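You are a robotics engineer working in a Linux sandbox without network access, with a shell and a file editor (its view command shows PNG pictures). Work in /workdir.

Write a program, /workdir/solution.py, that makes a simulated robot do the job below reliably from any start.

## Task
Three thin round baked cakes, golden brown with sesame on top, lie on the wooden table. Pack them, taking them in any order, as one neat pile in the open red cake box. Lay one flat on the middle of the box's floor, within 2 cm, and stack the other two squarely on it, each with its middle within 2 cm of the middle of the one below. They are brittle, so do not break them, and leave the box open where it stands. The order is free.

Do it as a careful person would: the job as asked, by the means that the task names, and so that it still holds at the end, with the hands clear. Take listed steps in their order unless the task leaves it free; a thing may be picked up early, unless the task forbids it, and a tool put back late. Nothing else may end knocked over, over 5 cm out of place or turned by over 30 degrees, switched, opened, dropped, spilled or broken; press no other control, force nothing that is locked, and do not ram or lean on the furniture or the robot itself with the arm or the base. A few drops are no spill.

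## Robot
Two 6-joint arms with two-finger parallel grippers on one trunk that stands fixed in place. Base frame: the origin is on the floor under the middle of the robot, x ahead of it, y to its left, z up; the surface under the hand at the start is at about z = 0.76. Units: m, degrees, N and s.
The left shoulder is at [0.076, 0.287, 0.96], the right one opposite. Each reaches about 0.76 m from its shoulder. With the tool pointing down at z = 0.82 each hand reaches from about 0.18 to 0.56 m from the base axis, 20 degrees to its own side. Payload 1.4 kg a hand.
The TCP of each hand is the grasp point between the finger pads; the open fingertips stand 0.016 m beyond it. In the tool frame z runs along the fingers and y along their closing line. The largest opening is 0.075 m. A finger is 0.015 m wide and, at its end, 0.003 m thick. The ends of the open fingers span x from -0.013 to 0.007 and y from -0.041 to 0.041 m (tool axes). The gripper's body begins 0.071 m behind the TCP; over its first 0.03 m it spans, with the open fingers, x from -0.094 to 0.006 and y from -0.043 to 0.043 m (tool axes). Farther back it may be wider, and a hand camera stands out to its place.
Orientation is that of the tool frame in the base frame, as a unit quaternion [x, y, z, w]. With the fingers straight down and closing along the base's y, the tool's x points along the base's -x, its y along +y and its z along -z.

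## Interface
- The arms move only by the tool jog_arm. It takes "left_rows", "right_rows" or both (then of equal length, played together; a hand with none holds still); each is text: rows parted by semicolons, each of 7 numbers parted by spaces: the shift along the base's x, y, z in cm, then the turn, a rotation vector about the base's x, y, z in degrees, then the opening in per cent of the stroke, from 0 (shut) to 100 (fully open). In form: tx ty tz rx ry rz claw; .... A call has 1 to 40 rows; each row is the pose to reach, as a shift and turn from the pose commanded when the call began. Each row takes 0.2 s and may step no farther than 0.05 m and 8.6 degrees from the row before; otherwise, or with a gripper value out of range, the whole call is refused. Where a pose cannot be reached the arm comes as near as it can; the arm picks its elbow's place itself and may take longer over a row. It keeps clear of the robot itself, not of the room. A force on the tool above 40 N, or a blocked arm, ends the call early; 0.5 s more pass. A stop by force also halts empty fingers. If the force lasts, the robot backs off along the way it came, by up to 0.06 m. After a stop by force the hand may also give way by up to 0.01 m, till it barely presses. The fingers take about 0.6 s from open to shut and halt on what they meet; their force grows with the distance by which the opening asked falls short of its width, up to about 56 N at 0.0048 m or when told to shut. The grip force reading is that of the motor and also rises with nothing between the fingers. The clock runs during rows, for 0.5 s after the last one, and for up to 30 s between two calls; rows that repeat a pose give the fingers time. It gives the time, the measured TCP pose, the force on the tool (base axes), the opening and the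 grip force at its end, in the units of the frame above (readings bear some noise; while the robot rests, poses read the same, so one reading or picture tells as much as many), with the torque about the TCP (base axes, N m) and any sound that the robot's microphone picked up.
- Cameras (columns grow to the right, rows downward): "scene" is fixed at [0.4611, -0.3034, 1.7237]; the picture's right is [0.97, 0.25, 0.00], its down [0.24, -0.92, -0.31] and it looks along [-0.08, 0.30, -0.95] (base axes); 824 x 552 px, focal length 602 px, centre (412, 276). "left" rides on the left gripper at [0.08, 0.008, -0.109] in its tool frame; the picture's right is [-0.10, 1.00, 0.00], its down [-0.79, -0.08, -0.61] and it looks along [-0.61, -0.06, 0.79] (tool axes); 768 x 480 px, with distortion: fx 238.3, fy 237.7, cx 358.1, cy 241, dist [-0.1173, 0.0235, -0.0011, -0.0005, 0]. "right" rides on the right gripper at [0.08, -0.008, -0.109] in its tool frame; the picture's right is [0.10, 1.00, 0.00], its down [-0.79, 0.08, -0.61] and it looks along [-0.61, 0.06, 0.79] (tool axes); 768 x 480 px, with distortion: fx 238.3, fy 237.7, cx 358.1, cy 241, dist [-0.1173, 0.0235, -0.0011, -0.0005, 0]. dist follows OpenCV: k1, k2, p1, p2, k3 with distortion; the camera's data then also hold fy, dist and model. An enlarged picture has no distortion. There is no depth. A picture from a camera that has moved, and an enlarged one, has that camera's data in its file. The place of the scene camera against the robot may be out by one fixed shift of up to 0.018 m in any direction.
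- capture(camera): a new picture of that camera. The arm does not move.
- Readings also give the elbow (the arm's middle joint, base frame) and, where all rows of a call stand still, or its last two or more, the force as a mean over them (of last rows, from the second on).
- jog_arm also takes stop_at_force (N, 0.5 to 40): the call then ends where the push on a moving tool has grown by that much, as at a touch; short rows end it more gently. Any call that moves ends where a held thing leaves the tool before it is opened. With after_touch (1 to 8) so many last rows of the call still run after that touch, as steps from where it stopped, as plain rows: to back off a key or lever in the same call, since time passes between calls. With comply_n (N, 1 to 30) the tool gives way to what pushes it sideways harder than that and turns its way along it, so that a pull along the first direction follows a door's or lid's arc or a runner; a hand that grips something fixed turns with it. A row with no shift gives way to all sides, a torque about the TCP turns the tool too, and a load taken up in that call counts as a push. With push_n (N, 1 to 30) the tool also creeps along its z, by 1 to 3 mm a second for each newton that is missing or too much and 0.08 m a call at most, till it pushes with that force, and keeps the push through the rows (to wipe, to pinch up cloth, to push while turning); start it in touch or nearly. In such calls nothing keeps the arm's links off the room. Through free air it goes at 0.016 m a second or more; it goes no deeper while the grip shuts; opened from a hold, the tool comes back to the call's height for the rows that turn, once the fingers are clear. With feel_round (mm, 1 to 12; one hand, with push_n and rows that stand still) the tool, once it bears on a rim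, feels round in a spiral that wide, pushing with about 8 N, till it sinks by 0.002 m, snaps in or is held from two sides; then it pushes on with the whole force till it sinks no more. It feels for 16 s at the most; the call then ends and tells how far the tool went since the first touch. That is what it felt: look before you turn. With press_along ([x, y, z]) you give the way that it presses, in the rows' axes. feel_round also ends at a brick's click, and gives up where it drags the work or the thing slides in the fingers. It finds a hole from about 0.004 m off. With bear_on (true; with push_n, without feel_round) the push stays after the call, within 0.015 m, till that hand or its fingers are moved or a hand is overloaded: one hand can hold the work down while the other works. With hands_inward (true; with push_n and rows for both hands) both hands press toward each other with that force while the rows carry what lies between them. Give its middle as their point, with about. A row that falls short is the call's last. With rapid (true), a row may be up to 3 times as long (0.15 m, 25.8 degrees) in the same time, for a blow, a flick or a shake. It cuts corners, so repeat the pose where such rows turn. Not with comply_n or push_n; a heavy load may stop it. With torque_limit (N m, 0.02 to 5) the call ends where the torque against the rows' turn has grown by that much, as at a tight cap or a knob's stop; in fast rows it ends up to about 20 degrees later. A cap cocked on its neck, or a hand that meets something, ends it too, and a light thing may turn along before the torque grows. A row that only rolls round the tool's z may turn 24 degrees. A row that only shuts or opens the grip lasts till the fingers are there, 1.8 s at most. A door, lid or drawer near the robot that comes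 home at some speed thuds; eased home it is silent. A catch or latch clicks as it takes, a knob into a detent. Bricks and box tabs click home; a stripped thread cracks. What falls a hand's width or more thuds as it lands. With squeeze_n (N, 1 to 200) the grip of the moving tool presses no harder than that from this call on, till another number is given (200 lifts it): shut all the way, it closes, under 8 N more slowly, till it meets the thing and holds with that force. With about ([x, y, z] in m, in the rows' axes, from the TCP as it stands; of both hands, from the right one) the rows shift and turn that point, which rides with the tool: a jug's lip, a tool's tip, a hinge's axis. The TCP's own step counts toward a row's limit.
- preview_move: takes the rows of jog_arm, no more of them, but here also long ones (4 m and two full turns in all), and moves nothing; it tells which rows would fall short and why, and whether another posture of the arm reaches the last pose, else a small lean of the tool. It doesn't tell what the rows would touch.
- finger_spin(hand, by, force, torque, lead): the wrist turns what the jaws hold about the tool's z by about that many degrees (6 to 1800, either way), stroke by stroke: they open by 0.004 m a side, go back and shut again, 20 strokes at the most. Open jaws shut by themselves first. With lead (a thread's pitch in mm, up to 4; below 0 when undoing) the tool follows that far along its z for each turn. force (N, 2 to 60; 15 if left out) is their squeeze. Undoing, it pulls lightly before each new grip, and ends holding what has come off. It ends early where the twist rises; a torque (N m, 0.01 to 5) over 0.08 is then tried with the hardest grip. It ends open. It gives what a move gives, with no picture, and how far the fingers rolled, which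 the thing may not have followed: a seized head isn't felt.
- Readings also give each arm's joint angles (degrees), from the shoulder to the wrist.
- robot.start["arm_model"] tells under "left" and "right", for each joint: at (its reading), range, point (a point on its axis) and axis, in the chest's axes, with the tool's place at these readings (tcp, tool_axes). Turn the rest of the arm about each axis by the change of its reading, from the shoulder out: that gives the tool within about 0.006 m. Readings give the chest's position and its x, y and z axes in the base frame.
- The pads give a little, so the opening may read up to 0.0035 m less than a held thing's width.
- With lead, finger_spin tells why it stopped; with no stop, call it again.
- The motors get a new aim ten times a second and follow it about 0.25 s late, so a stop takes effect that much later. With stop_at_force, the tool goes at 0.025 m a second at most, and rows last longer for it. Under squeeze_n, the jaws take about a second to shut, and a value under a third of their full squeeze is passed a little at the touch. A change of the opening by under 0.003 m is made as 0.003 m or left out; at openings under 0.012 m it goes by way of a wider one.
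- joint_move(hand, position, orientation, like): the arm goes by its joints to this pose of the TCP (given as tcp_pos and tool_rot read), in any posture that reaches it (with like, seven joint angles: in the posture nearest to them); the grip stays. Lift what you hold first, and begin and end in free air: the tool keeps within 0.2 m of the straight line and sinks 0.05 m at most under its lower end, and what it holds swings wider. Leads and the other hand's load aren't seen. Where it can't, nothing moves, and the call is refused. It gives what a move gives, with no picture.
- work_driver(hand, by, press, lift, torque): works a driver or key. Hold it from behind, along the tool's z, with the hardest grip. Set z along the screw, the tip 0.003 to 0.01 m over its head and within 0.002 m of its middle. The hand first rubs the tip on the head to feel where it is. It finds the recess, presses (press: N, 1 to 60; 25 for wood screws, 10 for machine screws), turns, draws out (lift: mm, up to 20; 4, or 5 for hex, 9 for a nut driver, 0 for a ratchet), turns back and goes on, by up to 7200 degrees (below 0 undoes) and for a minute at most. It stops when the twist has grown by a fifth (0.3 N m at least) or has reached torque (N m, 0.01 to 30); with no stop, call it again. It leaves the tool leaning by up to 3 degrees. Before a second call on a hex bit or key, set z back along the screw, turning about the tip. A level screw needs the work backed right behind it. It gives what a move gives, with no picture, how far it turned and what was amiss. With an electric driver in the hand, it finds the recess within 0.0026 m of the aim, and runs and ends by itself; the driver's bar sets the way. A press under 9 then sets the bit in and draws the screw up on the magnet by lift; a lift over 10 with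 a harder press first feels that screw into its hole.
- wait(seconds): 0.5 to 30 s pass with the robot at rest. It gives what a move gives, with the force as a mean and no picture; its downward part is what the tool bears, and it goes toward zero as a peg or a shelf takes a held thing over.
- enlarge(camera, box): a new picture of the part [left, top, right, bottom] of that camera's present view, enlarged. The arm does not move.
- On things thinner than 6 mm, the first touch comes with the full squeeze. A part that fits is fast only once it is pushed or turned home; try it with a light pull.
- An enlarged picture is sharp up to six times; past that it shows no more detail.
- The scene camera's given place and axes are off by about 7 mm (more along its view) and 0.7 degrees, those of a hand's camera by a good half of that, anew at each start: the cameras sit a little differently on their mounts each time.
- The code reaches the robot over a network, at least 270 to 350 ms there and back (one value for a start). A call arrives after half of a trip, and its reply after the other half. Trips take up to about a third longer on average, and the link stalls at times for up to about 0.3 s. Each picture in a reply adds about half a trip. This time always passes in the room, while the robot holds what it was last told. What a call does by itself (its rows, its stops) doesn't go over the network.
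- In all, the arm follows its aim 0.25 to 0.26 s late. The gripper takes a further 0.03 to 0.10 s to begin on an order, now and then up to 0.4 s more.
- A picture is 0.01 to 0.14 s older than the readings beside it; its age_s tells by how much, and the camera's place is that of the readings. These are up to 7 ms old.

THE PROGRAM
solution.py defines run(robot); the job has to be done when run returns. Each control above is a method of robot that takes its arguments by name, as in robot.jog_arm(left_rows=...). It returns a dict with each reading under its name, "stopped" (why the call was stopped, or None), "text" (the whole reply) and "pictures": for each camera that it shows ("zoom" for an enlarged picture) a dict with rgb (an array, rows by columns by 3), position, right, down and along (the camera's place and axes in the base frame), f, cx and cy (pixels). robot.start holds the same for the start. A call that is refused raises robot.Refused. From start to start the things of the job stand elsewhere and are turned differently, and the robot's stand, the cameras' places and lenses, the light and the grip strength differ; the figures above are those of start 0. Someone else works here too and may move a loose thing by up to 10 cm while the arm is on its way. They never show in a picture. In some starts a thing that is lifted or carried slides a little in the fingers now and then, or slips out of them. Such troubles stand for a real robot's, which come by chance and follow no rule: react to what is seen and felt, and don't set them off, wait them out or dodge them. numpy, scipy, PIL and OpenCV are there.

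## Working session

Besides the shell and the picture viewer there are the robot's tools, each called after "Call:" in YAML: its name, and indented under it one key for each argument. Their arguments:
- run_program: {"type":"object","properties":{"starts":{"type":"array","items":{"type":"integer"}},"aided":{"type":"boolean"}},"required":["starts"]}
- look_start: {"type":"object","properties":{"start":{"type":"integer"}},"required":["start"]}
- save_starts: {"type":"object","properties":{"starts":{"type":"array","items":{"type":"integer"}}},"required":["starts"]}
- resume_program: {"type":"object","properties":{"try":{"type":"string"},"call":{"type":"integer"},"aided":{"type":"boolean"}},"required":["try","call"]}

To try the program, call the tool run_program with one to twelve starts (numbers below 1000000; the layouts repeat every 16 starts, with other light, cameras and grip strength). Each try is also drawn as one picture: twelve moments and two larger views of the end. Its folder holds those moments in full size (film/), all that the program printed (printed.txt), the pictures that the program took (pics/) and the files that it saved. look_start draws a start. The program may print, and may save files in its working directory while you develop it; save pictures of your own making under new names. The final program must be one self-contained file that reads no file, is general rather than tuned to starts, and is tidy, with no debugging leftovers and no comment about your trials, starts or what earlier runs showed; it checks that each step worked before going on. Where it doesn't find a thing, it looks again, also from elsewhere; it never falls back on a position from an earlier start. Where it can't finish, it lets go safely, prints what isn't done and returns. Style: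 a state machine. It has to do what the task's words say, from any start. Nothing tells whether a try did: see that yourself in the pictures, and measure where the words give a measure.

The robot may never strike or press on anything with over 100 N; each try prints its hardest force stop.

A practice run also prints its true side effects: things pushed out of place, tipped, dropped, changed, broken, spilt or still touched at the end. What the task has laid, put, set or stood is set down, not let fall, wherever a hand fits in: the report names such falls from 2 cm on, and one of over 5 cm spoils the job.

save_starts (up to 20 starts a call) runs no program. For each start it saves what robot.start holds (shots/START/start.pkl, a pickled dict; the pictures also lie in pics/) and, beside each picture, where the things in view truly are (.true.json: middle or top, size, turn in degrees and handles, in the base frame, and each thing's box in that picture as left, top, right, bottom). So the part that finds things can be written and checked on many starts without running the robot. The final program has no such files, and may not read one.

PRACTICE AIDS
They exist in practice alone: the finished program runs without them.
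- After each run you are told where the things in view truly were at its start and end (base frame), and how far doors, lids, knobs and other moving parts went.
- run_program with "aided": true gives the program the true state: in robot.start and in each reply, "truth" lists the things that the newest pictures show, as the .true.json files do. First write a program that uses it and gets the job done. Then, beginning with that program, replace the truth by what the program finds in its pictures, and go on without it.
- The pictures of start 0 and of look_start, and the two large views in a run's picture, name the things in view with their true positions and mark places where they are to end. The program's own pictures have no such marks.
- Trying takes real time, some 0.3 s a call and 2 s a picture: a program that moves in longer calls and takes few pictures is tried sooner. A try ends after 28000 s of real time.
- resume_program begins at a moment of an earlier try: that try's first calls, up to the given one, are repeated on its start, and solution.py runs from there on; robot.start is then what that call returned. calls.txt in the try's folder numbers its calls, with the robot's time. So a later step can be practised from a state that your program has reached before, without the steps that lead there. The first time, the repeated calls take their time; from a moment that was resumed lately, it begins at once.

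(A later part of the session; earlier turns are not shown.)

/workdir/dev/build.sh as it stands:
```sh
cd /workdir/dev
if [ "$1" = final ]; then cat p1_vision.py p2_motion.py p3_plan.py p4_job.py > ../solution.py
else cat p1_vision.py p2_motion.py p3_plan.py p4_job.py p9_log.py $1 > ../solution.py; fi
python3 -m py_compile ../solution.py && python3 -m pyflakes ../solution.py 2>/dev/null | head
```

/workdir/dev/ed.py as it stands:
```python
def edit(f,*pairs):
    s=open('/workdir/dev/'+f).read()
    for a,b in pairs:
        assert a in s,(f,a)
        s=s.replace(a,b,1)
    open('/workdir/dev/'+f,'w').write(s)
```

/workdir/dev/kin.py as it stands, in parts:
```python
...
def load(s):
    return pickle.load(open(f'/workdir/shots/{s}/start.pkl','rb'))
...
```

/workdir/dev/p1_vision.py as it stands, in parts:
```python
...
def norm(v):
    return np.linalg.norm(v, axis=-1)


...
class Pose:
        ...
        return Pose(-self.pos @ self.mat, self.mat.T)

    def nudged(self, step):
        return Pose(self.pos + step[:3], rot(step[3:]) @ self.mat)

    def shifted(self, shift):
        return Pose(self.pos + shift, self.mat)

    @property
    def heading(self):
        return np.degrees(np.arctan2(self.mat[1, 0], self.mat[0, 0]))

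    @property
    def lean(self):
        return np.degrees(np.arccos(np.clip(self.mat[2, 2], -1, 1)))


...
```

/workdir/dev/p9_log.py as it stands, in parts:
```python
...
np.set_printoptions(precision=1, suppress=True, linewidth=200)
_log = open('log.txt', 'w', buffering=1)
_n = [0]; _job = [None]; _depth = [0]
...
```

```bash
cd /workdir/runs && python3 - <<'E'
import pickle,cv2,numpy as np
P=pickle.load(open('/tmp/pics.pkl','rb'))
rows=[(102,[3,21,26]),(104,[60,79,99]),(109,[3,24,72]),(106,[33,35,43]),(108,[35,37,45]),(110,[3,9,17]),(111,[3,7,11])]
tiles=[]
for s,ns in rows:
    for n in ns:
        t,p=[(t,p) for k,t,p in P[s] if k==n][0]
        im=cv2.resize(cv2.imread(p),(412,276),interpolation=cv2.INTER_AREA)
        cv2.putText(im,'%d call %d t%.0f'%(s,n,t),(4,16),0,0.55,(0,255,255),2); tiles.append(im)
R=[np.hstack(tiles[i:i+3]) for i in range(0,len(tiles),3)]
cv2.imwrite('/tmp/a.png',np.vstack(R[:3])); cv2.imwrite('/tmp/b.png',np.vstack(R[3:]))
E
```

```text
(no output)
```

View /tmp/a.png

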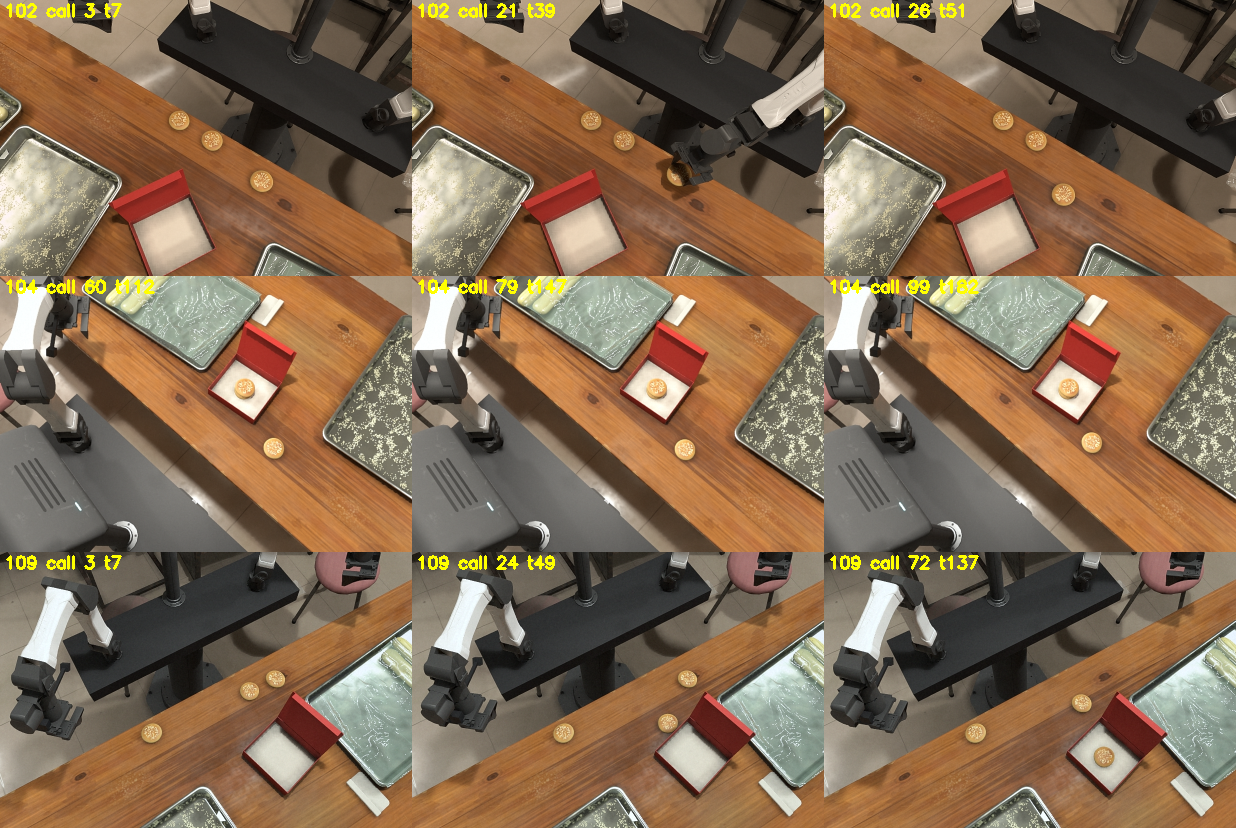

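View /tmp/b.png

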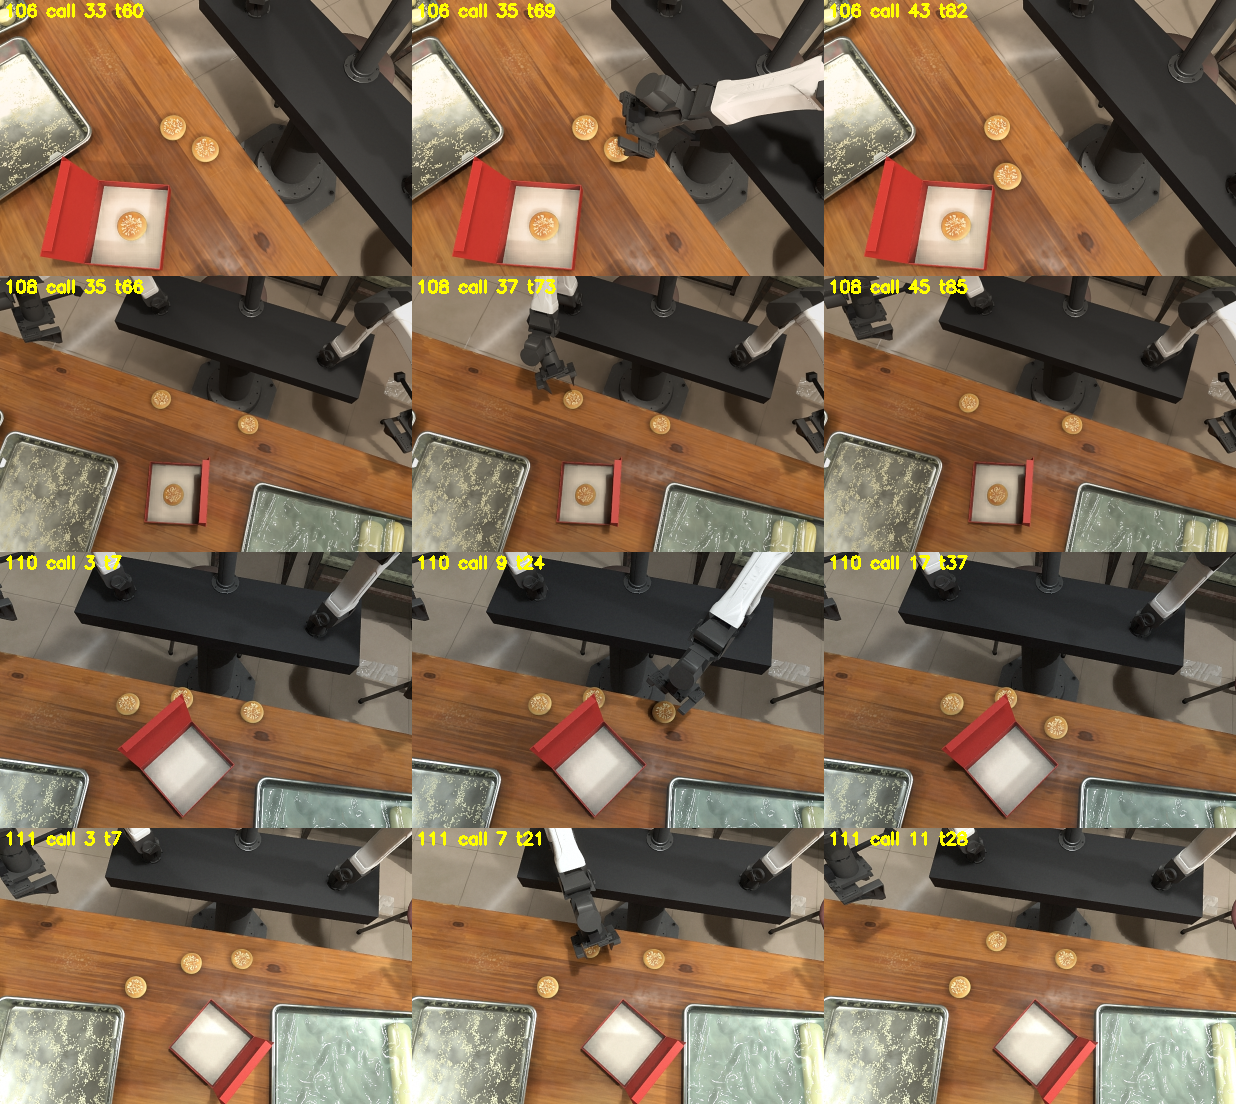

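```bash
cd /workdir/runs && sed -n '70,80p' 027_start104/calls.txt | awk 'NR>1{printf "%s %s dt=%.1f\n",$1,$4,$2-p} {p=$2}'; echo "logged slip at lift, for comparison:"; grep -B4 -A6 "t98.4" 026_start61/log.txt | grep -E "^==|  t[0-9]" | cut -c1-28; echo "logged empty grasp:"; grep -B2 -A6 "t142.8" 019_start17/log.txt | grep -E "^==|  t[0-9]" | cut -c1-28; cmp /workdir/solution.py 027_start104/solution.py && echo same file; python3 -m pyflakes /workdir/solution.py
```

```text
71 jog_arm dt=2.0
72 enlarge dt=0.3
73 jog_arm dt=1.7
74 jog_arm dt=2.6
75 jog_arm dt=2.6
76 jog_arm dt=1.7
77 jog_arm dt=1.0
78 jog_arm dt=3.9
79 capture dt=0.3
80 jog_arm dt=6.6
logged slip at lift, for comparison:
  t92.8 r n1  at [410.4 150.
== grasp
  t95.4 r n1  at [410.5 151.
  t98.4 r n9 FAIL at [408.9 
== withdraw
  t100.0 r n1  at [409.4 149
  t101.5 r n3  at [409.  147
== survey
  t106.9 r n21  at [ 270.1 -
logged empty grasp:
  t136.8 l n1  at [ 436.9 -1
== grasp
  t142.8 l n1  at [ 438.9 -2
== withdraw
  t144.7 l n1  at [ 438.3 -1
  t147.1 l n7  at [ 436.7 -1
== survey
  t152.8 l n23  at [268.3 51
same file
python3.13: No module named pyflakes
```

```bash
cd /workdir && python3 - <<'E'
import ast,builtins,collections
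t=ast.parse(open('solution.py').read())
load=collections.Counter(); store=set()
for n in ast.walk(t):
    if isinstance(n,ast.Name): (load.update([n.id]) if isinstance(n.ctx,ast.Load) else store.add(n.id))
    elif isinstance(n,ast.Attribute) and isinstance(n.ctx,ast.Load): load.update([n.attr])
    elif isinstance(n,(ast.FunctionDef,ast.ClassDef)): store.add(n.name)
    elif isinstance(n,ast.arg): store.add(n.arg)
    elif isinstance(n,ast.alias): store.add(n.asname or n.name)
print('never used:',sorted(s for s in store if not load[s] and not s.startswith('_')))
print('undefined:',sorted({n.id for n in ast.walk(t) if isinstance(n,ast.Name)}-store-set(dir(builtins))))
E
```

```text
never used: ['lean']
undefined: []
```

```bash
cd /workdir/dev && python3 - <<'E'
from ed import edit
edit('p1_vision.py',('''
    @property
    def lean(self):
        return np.degrees(np.arccos(np.clip(self.mat[2, 2], -1, 1)))
''',''))
edit('p9_log.py',("_log = open(","Pose.lean = property(lambda p: np.degrees(np.arccos(np.clip(p.mat[2, 2], -1, 1))))\n_log = open("))
E
sh build.sh final; diff final_a.py ../solution.py; md5sum ../solution.py
```

```text
89,92d88
<     @property
<     def lean(self):
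<         return np.degrees(np.arccos(np.clip(self.mat[2, 2], -1, 1)))
< 
cfe41ff35ab37a43127c7ea76da81992  ../solution.py
```

Call:
run_program:
  starts: [112,113,114,115,116,117,118,119,120,121,122,123]

```text
start 112: the program ran to its end; ended at 177 s after 98 calls; force stops 0; side effects: none; picture: runs/028_start112/film.png
truly, at the start (base frame, m): baked cake middle [0.354, 0.189, 0.768], turned -10.0 degrees; cake box top [0.581, 0.028, 0.761], turned -149.0 degrees; baked cake middle [0.357, 0.083, 0.768], turned -22.0 degrees; baked cake middle [0.359, -0.318, 0.768], turned -102.0 degrees; cake box middle [0.581, 0.028, 0.785], turned -149.0 degrees; cake box lid middle [0.631, -0.056, 0.903], turned to 98.1 degrees (shut 0.0, open 105.0)
truly, at the end (base frame, m): baked cake middle [0.581, 0.029, 0.77], turned -10.0 degrees; cake box top [0.581, 0.028, 0.761], turned -149.0 degrees; baked cake middle [0.587, 0.029, 0.786], turned -16.0 degrees; baked cake middle [0.586, 0.029, 0.801], turned -90.0 degrees
truly, parts that move: cake box lid turns from 0 (shut) to 105 (open) degrees: 98.1 at the start, 98.1 to 98.1 on the way, 98.1 at the end

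start 113: the program ran to its end; ended at 172 s after 87 calls; force stops 0; side effects: none; picture: runs/028_start113/film.png
truly, at the start (base frame, m): baked cake middle [0.336, 0.113, 0.768], turned -162.0 degrees; cake box top [0.624, -0.047, 0.761], turned 148.0 degrees; baked cake middle [0.327, -0.03, 0.768], turned 143.0 degrees; baked cake middle [0.43, -0.221, 0.768], turned -10.0 degrees; cake box lid middle [0.572, -0.131, 0.903], turned to 98.1 degrees (shut 0.0, open 105.0); cake box middle [0.624, -0.047, 0.785], turned 148.0 degrees
truly, at the end (base frame, m): baked cake middle [0.627, -0.048, 0.77], turned 163.0 degrees; cake box top [0.624, -0.047, 0.761], turned 148.0 degrees; baked cake middle [0.629, -0.05, 0.786], turned -134.0 degrees; baked cake middle [0.628, -0.051, 0.801], turned -17.0 degrees; dough log middle [0.613, 0.56, 0.775]; dough log middle [0.607, 0.631, 0.776]; dough tray middle [0.632, 0.464, 0.776], turned 6.0 degrees
truly, parts that move: cake box lid turns from 0 (shut) to 105 (open) degrees: 98.1 at the start, 98.1 to 98.1 on the way, 98.1 at the end

start 114: the program ran to its end; ended at 170 s after 90 calls; force stops 0; side effects: none; picture: runs/028_start114/film.png
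truly, at the start (base frame, m): baked cake middle [0.347, 0.149, 0.768], turned -70.0 degrees; cake box top [0.674, 0.049, 0.761], turned 31.0 degrees; baked cake middle [0.421, -0.018, 0.768], turned 135.0 degrees; baked cake middle [0.435, -0.217, 0.768], turned -112.0 degrees; cake box lid middle [0.623, 0.132, 0.903], turned to 98.1 degrees (shut 0.0, open 105.0); cake box middle [0.674, 0.049, 0.785], turned 31.0 degrees
truly, at the end (base frame, m): baked cake middle [0.672, 0.05, 0.77], turned -95.0 degrees; cake box top [0.674, 0.049, 0.761], turned 31.0 degrees; baked cake middle [0.673, 0.054, 0.786], turned 128.0 degrees; baked cake middle [0.675, 0.056, 0.801], turned -79.0 degrees
truly, parts that move: cake box lid turns from 0 (shut) to 105 (open) degrees: 98.1 at the start, 98.1 to 98.1 on the way, 98.1 at the end

start 115: the program ran to its end; ended at 165 s after 91 calls; force stops 0; side effects: none; picture: runs/028_start115/film.png
truly, at the start (base frame, m): baked cake middle [0.305, 0.194, 0.768], turned -58.0 degrees; cake box top [0.664, 0.058, 0.761], turned -54.0 degrees; baked cake middle [0.354, 0.075, 0.768], turned 156.0 degrees; baked cake middle [0.334, -0.199, 0.768], turned -150.0 degrees; cake box middle [0.664, 0.058, 0.785], turned -54.0 degrees; cake box lid middle [0.743, 0.115, 0.903], turned to 98.1 degrees (shut 0.0, open 105.0)
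truly, at the end (base frame, m): baked cake middle [0.665, 0.058, 0.77], turned 142.0 degrees; cake box top [0.664, 0.058, 0.761], turned -54.0 degrees; baked cake middle [0.663, 0.059, 0.786], turned -14.0 degrees; baked cake middle [0.663, 0.06, 0.801], turned -111.0 degrees; dough log middle [0.614, 0.66, 0.775]; dough tray middle [0.632, 0.564, 0.776], turned 6.0 degrees; plastic sheet middle [0.658, 0.509, 0.779], its own corners [[0.443, 0.698, 0.804], [0.494, 0.275, 0.766], [0.854, 0.299, 0.801], [0.816, 0.755, 0.798]], 93% lying open; raw cake middle [0.599, -0.694, 0.777]
truly, parts that move: cake box lid turns from 0 (shut) to 105 (open) degrees: 98.1 at the start, 98.1 to 98.1 on the way, 98.1 at the end

start 116: the program ran to its end; ended at 166 s after 92 calls; force stops 0; side effects: none; picture: runs/028_start116/film.png
truly, at the start (base frame, m): baked cake middle [0.475, 0.197, 0.768], turned -98.0 degrees; cake box top [0.674, 0.002, 0.761], turned -141.0 degrees; baked cake middle [0.434, -0.069, 0.768], turned 168.0 degrees; baked cake middle [0.367, -0.255, 0.768], turned -178.0 degrees
truly, at the end (base frame, m): baked cake middle [0.676, 0.004, 0.77], turned 173.0 degrees; cake box top [0.674, 0.002, 0.761], turned -141.0 degrees; baked cake middle [0.682, 0.006, 0.786], turned 169.0 degrees; baked cake middle [0.681, 0.005, 0.801], turned -103.0 degrees
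truly, parts that move: cake box lid turns from 0 (shut) to 105 (open) degrees: 98.1 at the start, 98.1 to 98.1 on the way, 98.1 at the end

start 117: the program ran to its end; ended at 184 s after 99 calls; force stops 0; side effects: none; picture: runs/028_start117/film.png
truly, at the start (base frame, m): baked cake middle [0.368, 0.161, 0.768], turned 95.0 degrees; cake box top [0.59, -0.018, 0.761], turned -44.0 degrees; baked cake middle [0.383, 0.036, 0.768], turned 46.0 degrees; baked cake middle [0.429, -0.27, 0.768], turned 68.0 degrees; cake box lid middle [0.658, 0.052, 0.903], turned to 98.1 degrees (shut 0.0, open 105.0); cake box middle [0.59, -0.018, 0.785], turned -44.0 degrees
truly, at the end (base frame, m): baked cake middle [0.589, -0.017, 0.77], turned 85.0 degrees; cake box top [0.59, -0.018, 0.761], turned -44.0 degrees; baked cake middle [0.591, -0.018, 0.786], turned 34.0 degrees; baked cake middle [0.591, -0.02, 0.801], turned 79.0 degrees
truly, parts that move: cake box lid turns from 0 (shut) to 105 (open) degrees: 98.1 at the start, 98.1 to 98.1 on the way, 98.1 at the end

start 118: the program ran to its end; ended at 170 s after 91 calls; force stops 0; side effects: none; picture: runs/028_start118/film.png
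truly, at the start (base frame, m): baked cake middle [0.376, 0.104, 0.768], turned 130.0 degrees; baked cake middle [0.344, -0.097, 0.768], turned -26.0 degrees; baked cake middle [0.342, -0.228, 0.768], turned 96.0 degrees; cake box lid middle [0.606, -0.117, 0.903], turned to 98.1 degrees (shut 0.0, open 105.0); cake box middle [0.657, -0.033, 0.785], turned 149.0 degrees
truly, at the end (base frame, m): baked cake middle [0.655, -0.028, 0.77], turned 132.0 degrees; cake box top [0.657, -0.033, 0.761], turned 149.0 degrees; baked cake middle [0.657, -0.03, 0.786], turned -14.0 degrees; baked cake middle [0.661, -0.032, 0.801], turned 106.0 degrees
truly, parts that move: cake box lid turns from 0 (shut) to 105 (open) degrees: 98.1 at the start, 98.1 to 98.1 on the way, 98.1 at the end

start 119: the program ran to its end; ended at 255 s after 136 calls; force stops 0; side effects: none; picture: runs/028_start119/film.png
truly, at the start (base frame, m): baked cake middle [0.354, 0.097, 0.768], turned -91.0 degrees; cake box top [0.707, 0.018, 0.761], turned 173.0 degrees; baked cake middle [0.328, -0.035, 0.768], turned -9.0 degrees; baked cake middle [0.374, -0.135, 0.768], turned 131.0 degrees; cake box lid middle [0.696, -0.08, 0.903], turned to 98.1 degrees (shut 0.0, open 105.0)
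truly, at the end (base frame, m): baked cake middle [0.7, 0.025, 0.77], turned -56.0 degrees; cake box top [0.707, 0.018, 0.761], turned 173.0 degrees; baked cake middle [0.707, 0.023, 0.786], turned 30.0 degrees; baked cake middle [0.701, 0.024, 0.801], turned 148.0 degrees; dough log middle [0.664, 0.61, 0.775]
truly, parts that move: cake box lid turns from 0 (shut) to 105 (open) degrees: 98.1 at the start, 98.1 to 98.1 on the way, 98.1 at the end

start 120: the program ran to its end; ended at 180 s after 99 calls; force stops 0; side effects: none; picture: runs/028_start120/film.png
truly, at the start (base frame, m): baked cake middle [0.343, 0.183, 0.768], turned 4.0 degrees; cake box top [0.571, 0.054, 0.761], turned -85.0 degrees; baked cake middle [0.333, 0.071, 0.768], turned 156.0 degrees; baked cake middle [0.477, -0.156, 0.768], turned -106.0 degrees; cake box middle [0.571, 0.054, 0.785], turned -85.0 degrees; cake box lid middle [0.669, 0.063, 0.903], turned to 98.1 degrees (shut 0.0, open 105.0)
truly, at the end (base frame, m): baked cake middle [0.571, 0.052, 0.77], turned -13.0 degrees; cake box top [0.571, 0.054, 0.761], turned -85.0 degrees; baked cake middle [0.571, 0.052, 0.786], turned 170.0 degrees; baked cake middle [0.571, 0.052, 0.801], turned -95.0 degrees
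truly, parts that move: cake box lid turns from 0 (shut) to 105 (open) degrees: 98.1 at the start, 98.1 to 98.1 on the way, 98.1 at the end

start 121: the program ran to its end; ended at 165 s after 88 calls; force stops 0; side effects: none; picture: runs/028_start121/film.png
truly, at the start (base frame, m): baked cake middle [0.355, 0.094, 0.768], turned 178.0 degrees; cake box top [0.674, -0.018, 0.761], turned -85.0 degrees; baked cake middle [0.474, 0.112, 0.768], turned -21.0 degrees; baked cake middle [0.424, -0.181, 0.768], turned -45.0 degrees; cake box middle [0.674, -0.018, 0.785], turned -85.0 degrees
truly, at the end (base frame, m): baked cake middle [0.678, -0.016, 0.77], turned -57.0 degrees; cake box top [0.674, -0.018, 0.761], turned -85.0 degrees; baked cake middle [0.682, -0.017, 0.786], turned 162.0 degrees; baked cake middle [0.68, -0.018, 0.801], turned -23.0 degrees
truly, parts that move: cake box lid turns from 0 (shut) to 105 (open) degrees: 98.1 at the start, 98.1 to 98.1 on the way, 98.1 at the end

start 122: the program ran to its end; ended at 212 s after 115 calls; force stops 0; side effects: none; picture: runs/028_start122/film.png
truly, at the start (base frame, m): baked cake middle [0.45, 0.103, 0.768], turned -35.0 degrees; cake box top [0.64, -0.002, 0.761], turned -128.0 degrees; baked cake middle [0.385, -0.067, 0.768], turned -163.0 degrees; baked cake middle [0.422, -0.165, 0.768], turned 82.0 degrees; cake box lid middle [0.718, -0.062, 0.903], turned to 98.1 degrees (shut 0.0, open 105.0); cake box middle [0.64, -0.002, 0.785], turned -128.0 degrees
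truly, at the end (base frame, m): baked cake middle [0.639, -0.005, 0.77], turned -37.0 degrees; cake box top [0.64, -0.002, 0.761], turned -128.0 degrees; baked cake middle [0.637, 0.0, 0.786], turned -157.0 degrees; baked cake middle [0.635, 0.001, 0.801], turned 90.0 degrees
truly, parts that move: cake box lid turns from 0 (shut) to 105 (open) degrees: 98.1 at the start, 98.1 to 98.1 on the way, 98.1 at the end

start 123: the program ran to its end; ended at 167 s after 87 calls; force stops 0; side effects: none; picture: runs/028_start123/film.png
truly, at the start (base frame, m): baked cake middle [0.358, 0.097, 0.768], turned -93.0 degrees; cake box top [0.629, -0.047, 0.761], turned -53.0 degrees; baked cake middle [0.389, -0.068, 0.768], turned 100.0 degrees; baked cake middle [0.422, -0.254, 0.768], turned -41.0 degrees; cake box middle [0.629, -0.047, 0.785], turned -53.0 degrees; cake box lid middle [0.708, 0.011, 0.903], turned to 98.1 degrees (shut 0.0, open 105.0)
truly, at the end (base frame, m): baked cake middle [0.634, -0.043, 0.77], turned -25.0 degrees; cake box top [0.629, -0.047, 0.761], turned -53.0 degrees; baked cake middle [0.636, -0.044, 0.786], turned 88.0 degrees; baked cake middle [0.635, -0.044, 0.801], turned -99.0 degrees; dough log middle [0.614, 0.61, 0.775]; dough tray middle [0.632, 0.514, 0.776], turned 6.0 degrees; dough log middle [0.607, 0.681, 0.776]
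truly, parts that move: cake box lid turns from 0 (shut) to 105 (open) degrees: 98.1 at the start, 98.1 to 98.1 on the way, 98.1 at the end
```

```bash
cd /workdir/runs && python3 - <<'E'
import numpy as np,glob,os,pickle
T={112:[(581,28),(581,29),(587,29),(586,29)],113:[(624,-47),(627,-48),(629,-50),(628,-51)],114:[(674,49),(672,50),(673,54),(675,56)],
115:[(664,58),(665,58),(663,59),(663,60)],116:[(674,2),(676,4),(682,6),(681,5)],117:[(590,-18),(589,-17),(591,-18),(591,-20)],
118:[(657,-33),(655,-28),(657,-30),(661,-32)],119:[(707,18),(700,25),(707,23),(701,24)],120:[(571,54),(571,52),(571,52),(571,52)],
121:[(674,-18),(678,-16),(682,-17),(680,-18)],122:[(640,-2),(639,-5),(637,0),(635,1)],123:[(629,-47),(634,-43),(636,-44),(635,-44)]}
P={}
for s,p in T.items():
    d='028_start%d'%s; calls=[l.split() for l in open(d+'/calls.txt')]
    ps=sorted(q for q in glob.glob(d+'/pics/*.png') if not os.path.basename(q).startswith('000'))
    cs=[c for c in calls if c[3] in('capture','enlarge')]; P[s]=[(int(c[0]),float(c[1]),q) for c,q in zip(cs,ps)]
    sc={n for n,t,q in P[s] if 'scene' in q}
    print(s,np.linalg.norm(np.diff(np.array(p,float),axis=0),axis=1).round(1),repr(open(d+'/printed.txt').read()),''.join('S' if int(c[0]) in sc else {'jog_arm':'.','capture':'c','enlarge':'z'}[c[3]] for c in calls))
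for s in (112,117,119,120,122): print(s,[(n,t) for n,t,q in P[s] if 'scene' in q])
pickle.dump(P,open('/tmp/pics.pkl','wb'))
E
```

```text
112 [1. 6. 1.] '' ..S.c.Scz.z.z..z...S.zc.c......cz.S.Scz.z.z..z...S.zc.c......cz.S.c.Scz.z.z....z....S.zc......cz.S
113 [3.2 2.8 1.4] '' ..S.c.Scz.z.z.z...S.zc......cz.S.Scz.z.z.z...S.zc......cz.S.Scz.z.z..z...S.zc......cz.S
114 [2.2 4.1 2.8] '' ..S.c.Scz.z..z..z...S.zc......cz.S.Scz.z.z.z...S.zc.c......cz.S.Scz.z.z.z...S.zc......cz.S
115 [1.  2.2 1. ] '' ..S.c.Scz.z.z.z...S.zc.c......cz.S.Scz.z.z..z....S.zc......cz.S.Scz.z.z..z...S.zc......cz.S
116 [2.8 6.3 1.4] '' ..S.c.Scz.z.z.z...S.zc......cz.S.Scz.z.z...z....S.zc......cz.S.Scz.z..z....z..S.zc......cz.S
117 [1.4 2.2 2. ] '' ..S.c.Scz.z.z.z...S.zc......cz.S.Scz.z.z.z...S.zc......cz.S.c.Scz.z...S.Scz.z.z..z...S.zc......cz.S
118 [5.4 2.8 4.5] '' ..S.c.Scz.z.z.z...S.zc.c......cz.S.Scz.z.z..z...S.zc......cz.S.Scz.z...z.z...S.zc......cz.S
119 [9.9 7.3 6.1] '' ..S.c..c..Scz.z.z.z......S.Scz.z.z....z...S.zc.c......cz.S.Scz.z.z..z...S.zc......cz.S.Scz.z.z...z....S....S.Scz.z.z..z...S.zc......cz.S
120 [2. 0. 0.] '' ..S.c.Scz.z...S.Scz.z.z..z...S.zc......cz.S.Scz.z.z.z...S.zc......cz.S.c.Scz.z.z.z...S.zc......cz.S
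121 [4.5 4.1 2.2] '' ..S.c.Scz.z.z.z...S.zc......cz.S.Scz.z.z.z...S.zc......cz.S.Scz.z.z....z..S.zc......cz.S
122 [3.2 5.4 2.2] '' ..S.c.Scz.z..z..z...S.zc......cz.S.Scz.z.z..z...S.zc.c.c......cz.S.c.Scz.z..z.z...S....S.Scz.z.z.z...S.zc......cz.S
123 [6.4 2.2 1. ] '' ..S.c.Scz.z.z.z...S.zc......cz.S.Scz.z.z.z...S.zc......cz.S.Scz.z.z..z...S.zc......cz.S
112 [(3, 7.1), (7, 21.0), (20, 38.4), (35, 65.1), (37, 72.7), (50, 90.1), (65, 116.7), (69, 129.1), (85, 150.2), (98, 176.3)]
117 [(3, 6.7), (7, 21.0), (19, 37.3), (32, 62.2), (34, 71.4), (46, 87.4), (59, 111.0), (63, 121.8), (71, 134.4), (73, 140.6), (86, 158.4), (99, 183.8)]
119 [(3, 6.7), (11, 36.1), (26, 60.2), (28, 66.6), (43, 86.2), (58, 114.0), (60, 122.3), (73, 139.7), (86, 166.1), (88, 173.4), (103, 193.7), (108, 205.0), (110, 212.1), (123, 229.8), (136, 254.7)]
120 [(3, 7.2), (7, 20.9), (15, 32.5), (17, 40.0), (30, 57.3), (43, 80.9), (45, 89.1), (57, 105.3), (70, 129.1), (74, 140.4), (86, 156.4), (99, 179.6)]
122 [(3, 5.7), (7, 19.0), (21, 39.5), (34, 64.5), (36, 72.8), (49, 92.0), (66, 122.1), (70, 132.8), (83, 151.4), (88, 163.6), (90, 170.4), (102, 187.2), (115, 211.6)]
```

View /workdir/runs/028_start119/film.png

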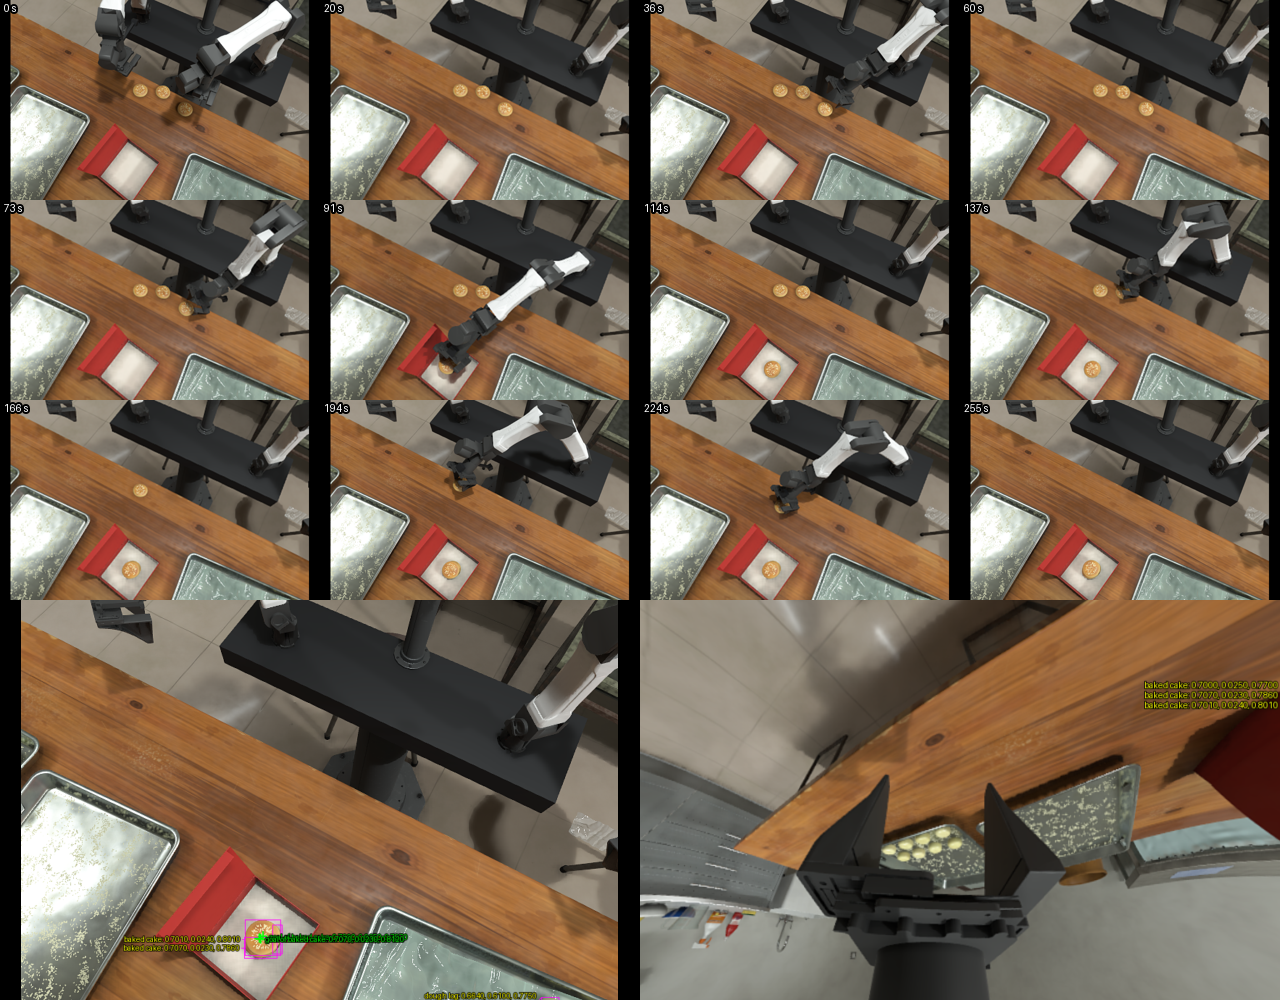

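```bash
cd /workdir/runs && python3 - <<'E'
import pickle,cv2,numpy as np
P=pickle.load(open('/tmp/pics.pkl','rb'))
rows=[(119,[86,103,108]),(122,[66,83,88]),(117,[59,63,71]),(120,[3,7,15])]
tiles=[]
for s,ns in rows:
    for n in ns:
        t,p=[(t,p) for k,t,p in P[s] if k==n][0]
        im=cv2.resize(cv2.imread(p),(412,276),interpolation=cv2.INTER_AREA)
        cv2.putText(im,'%d call %d t%.0f'%(s,n,t),(4,16),0,0.55,(0,255,255),2); tiles.append(im)
cv2.imwrite('/tmp/a.png',np.vstack([np.hstack(tiles[i:i+3]) for i in range(0,12,3)]))
E
sed -n '18,26p' 028_start119/calls.txt | awk 'NR>1{printf "%s %s dt=%.1f\n",$1,$4,$2-p} {p=$2}'; cmp /workdir/solution.py 028_start119/solution.py && echo "same file"
```

```text
19 enlarge dt=0.3
20 jog_arm dt=1.6
21 jog_arm dt=2.6
22 jog_arm dt=3.6
23 jog_arm dt=1.8
24 jog_arm dt=1.2
25 jog_arm dt=4.0
26 capture dt=0.2
same file
```

View /tmp/a.png

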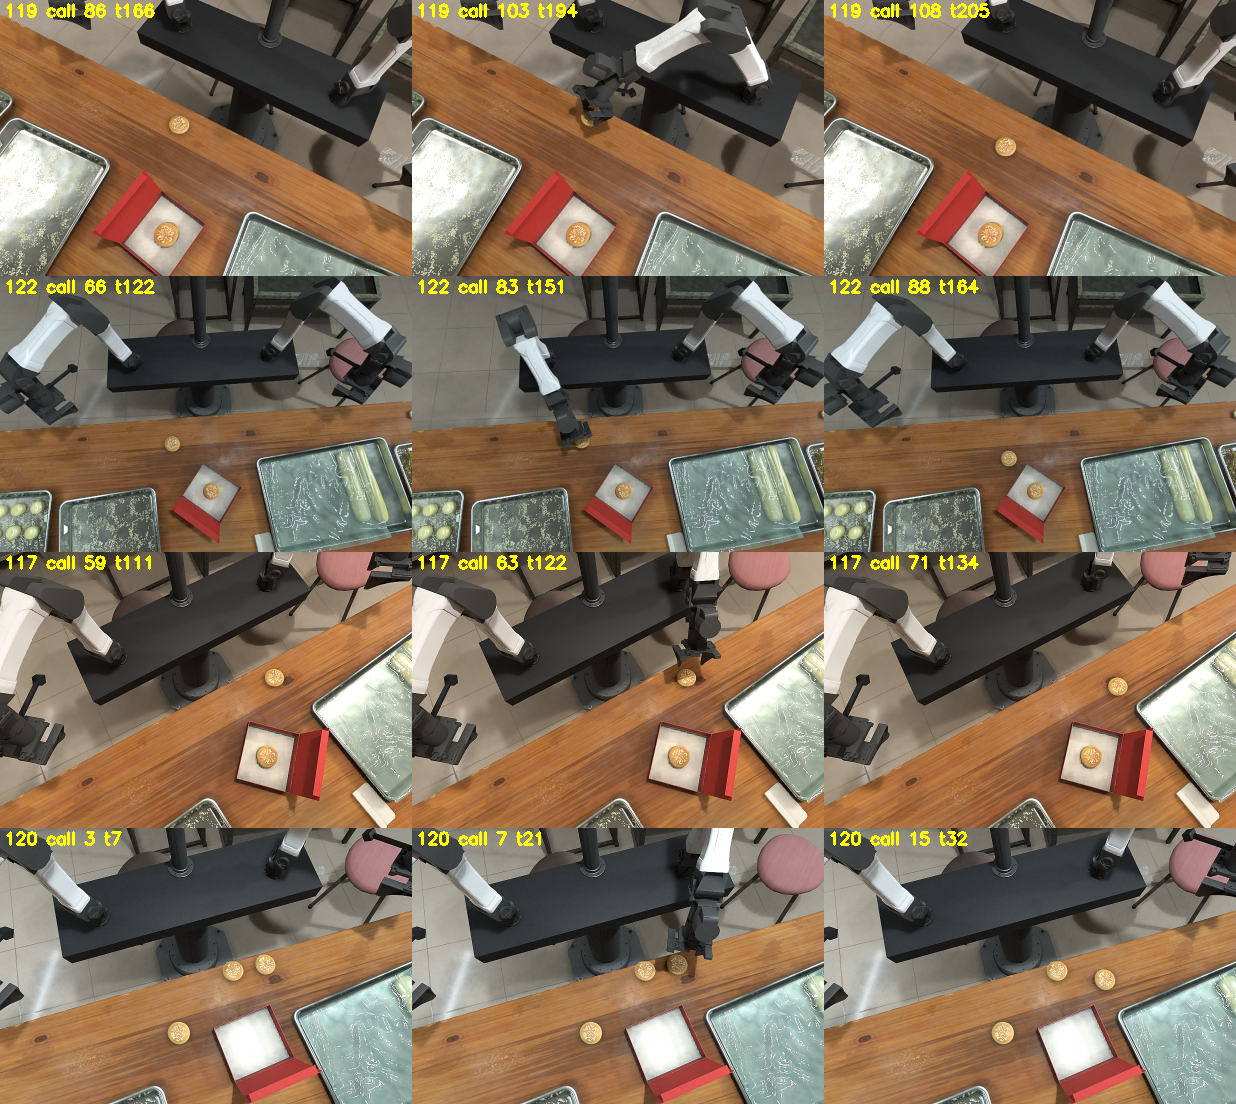

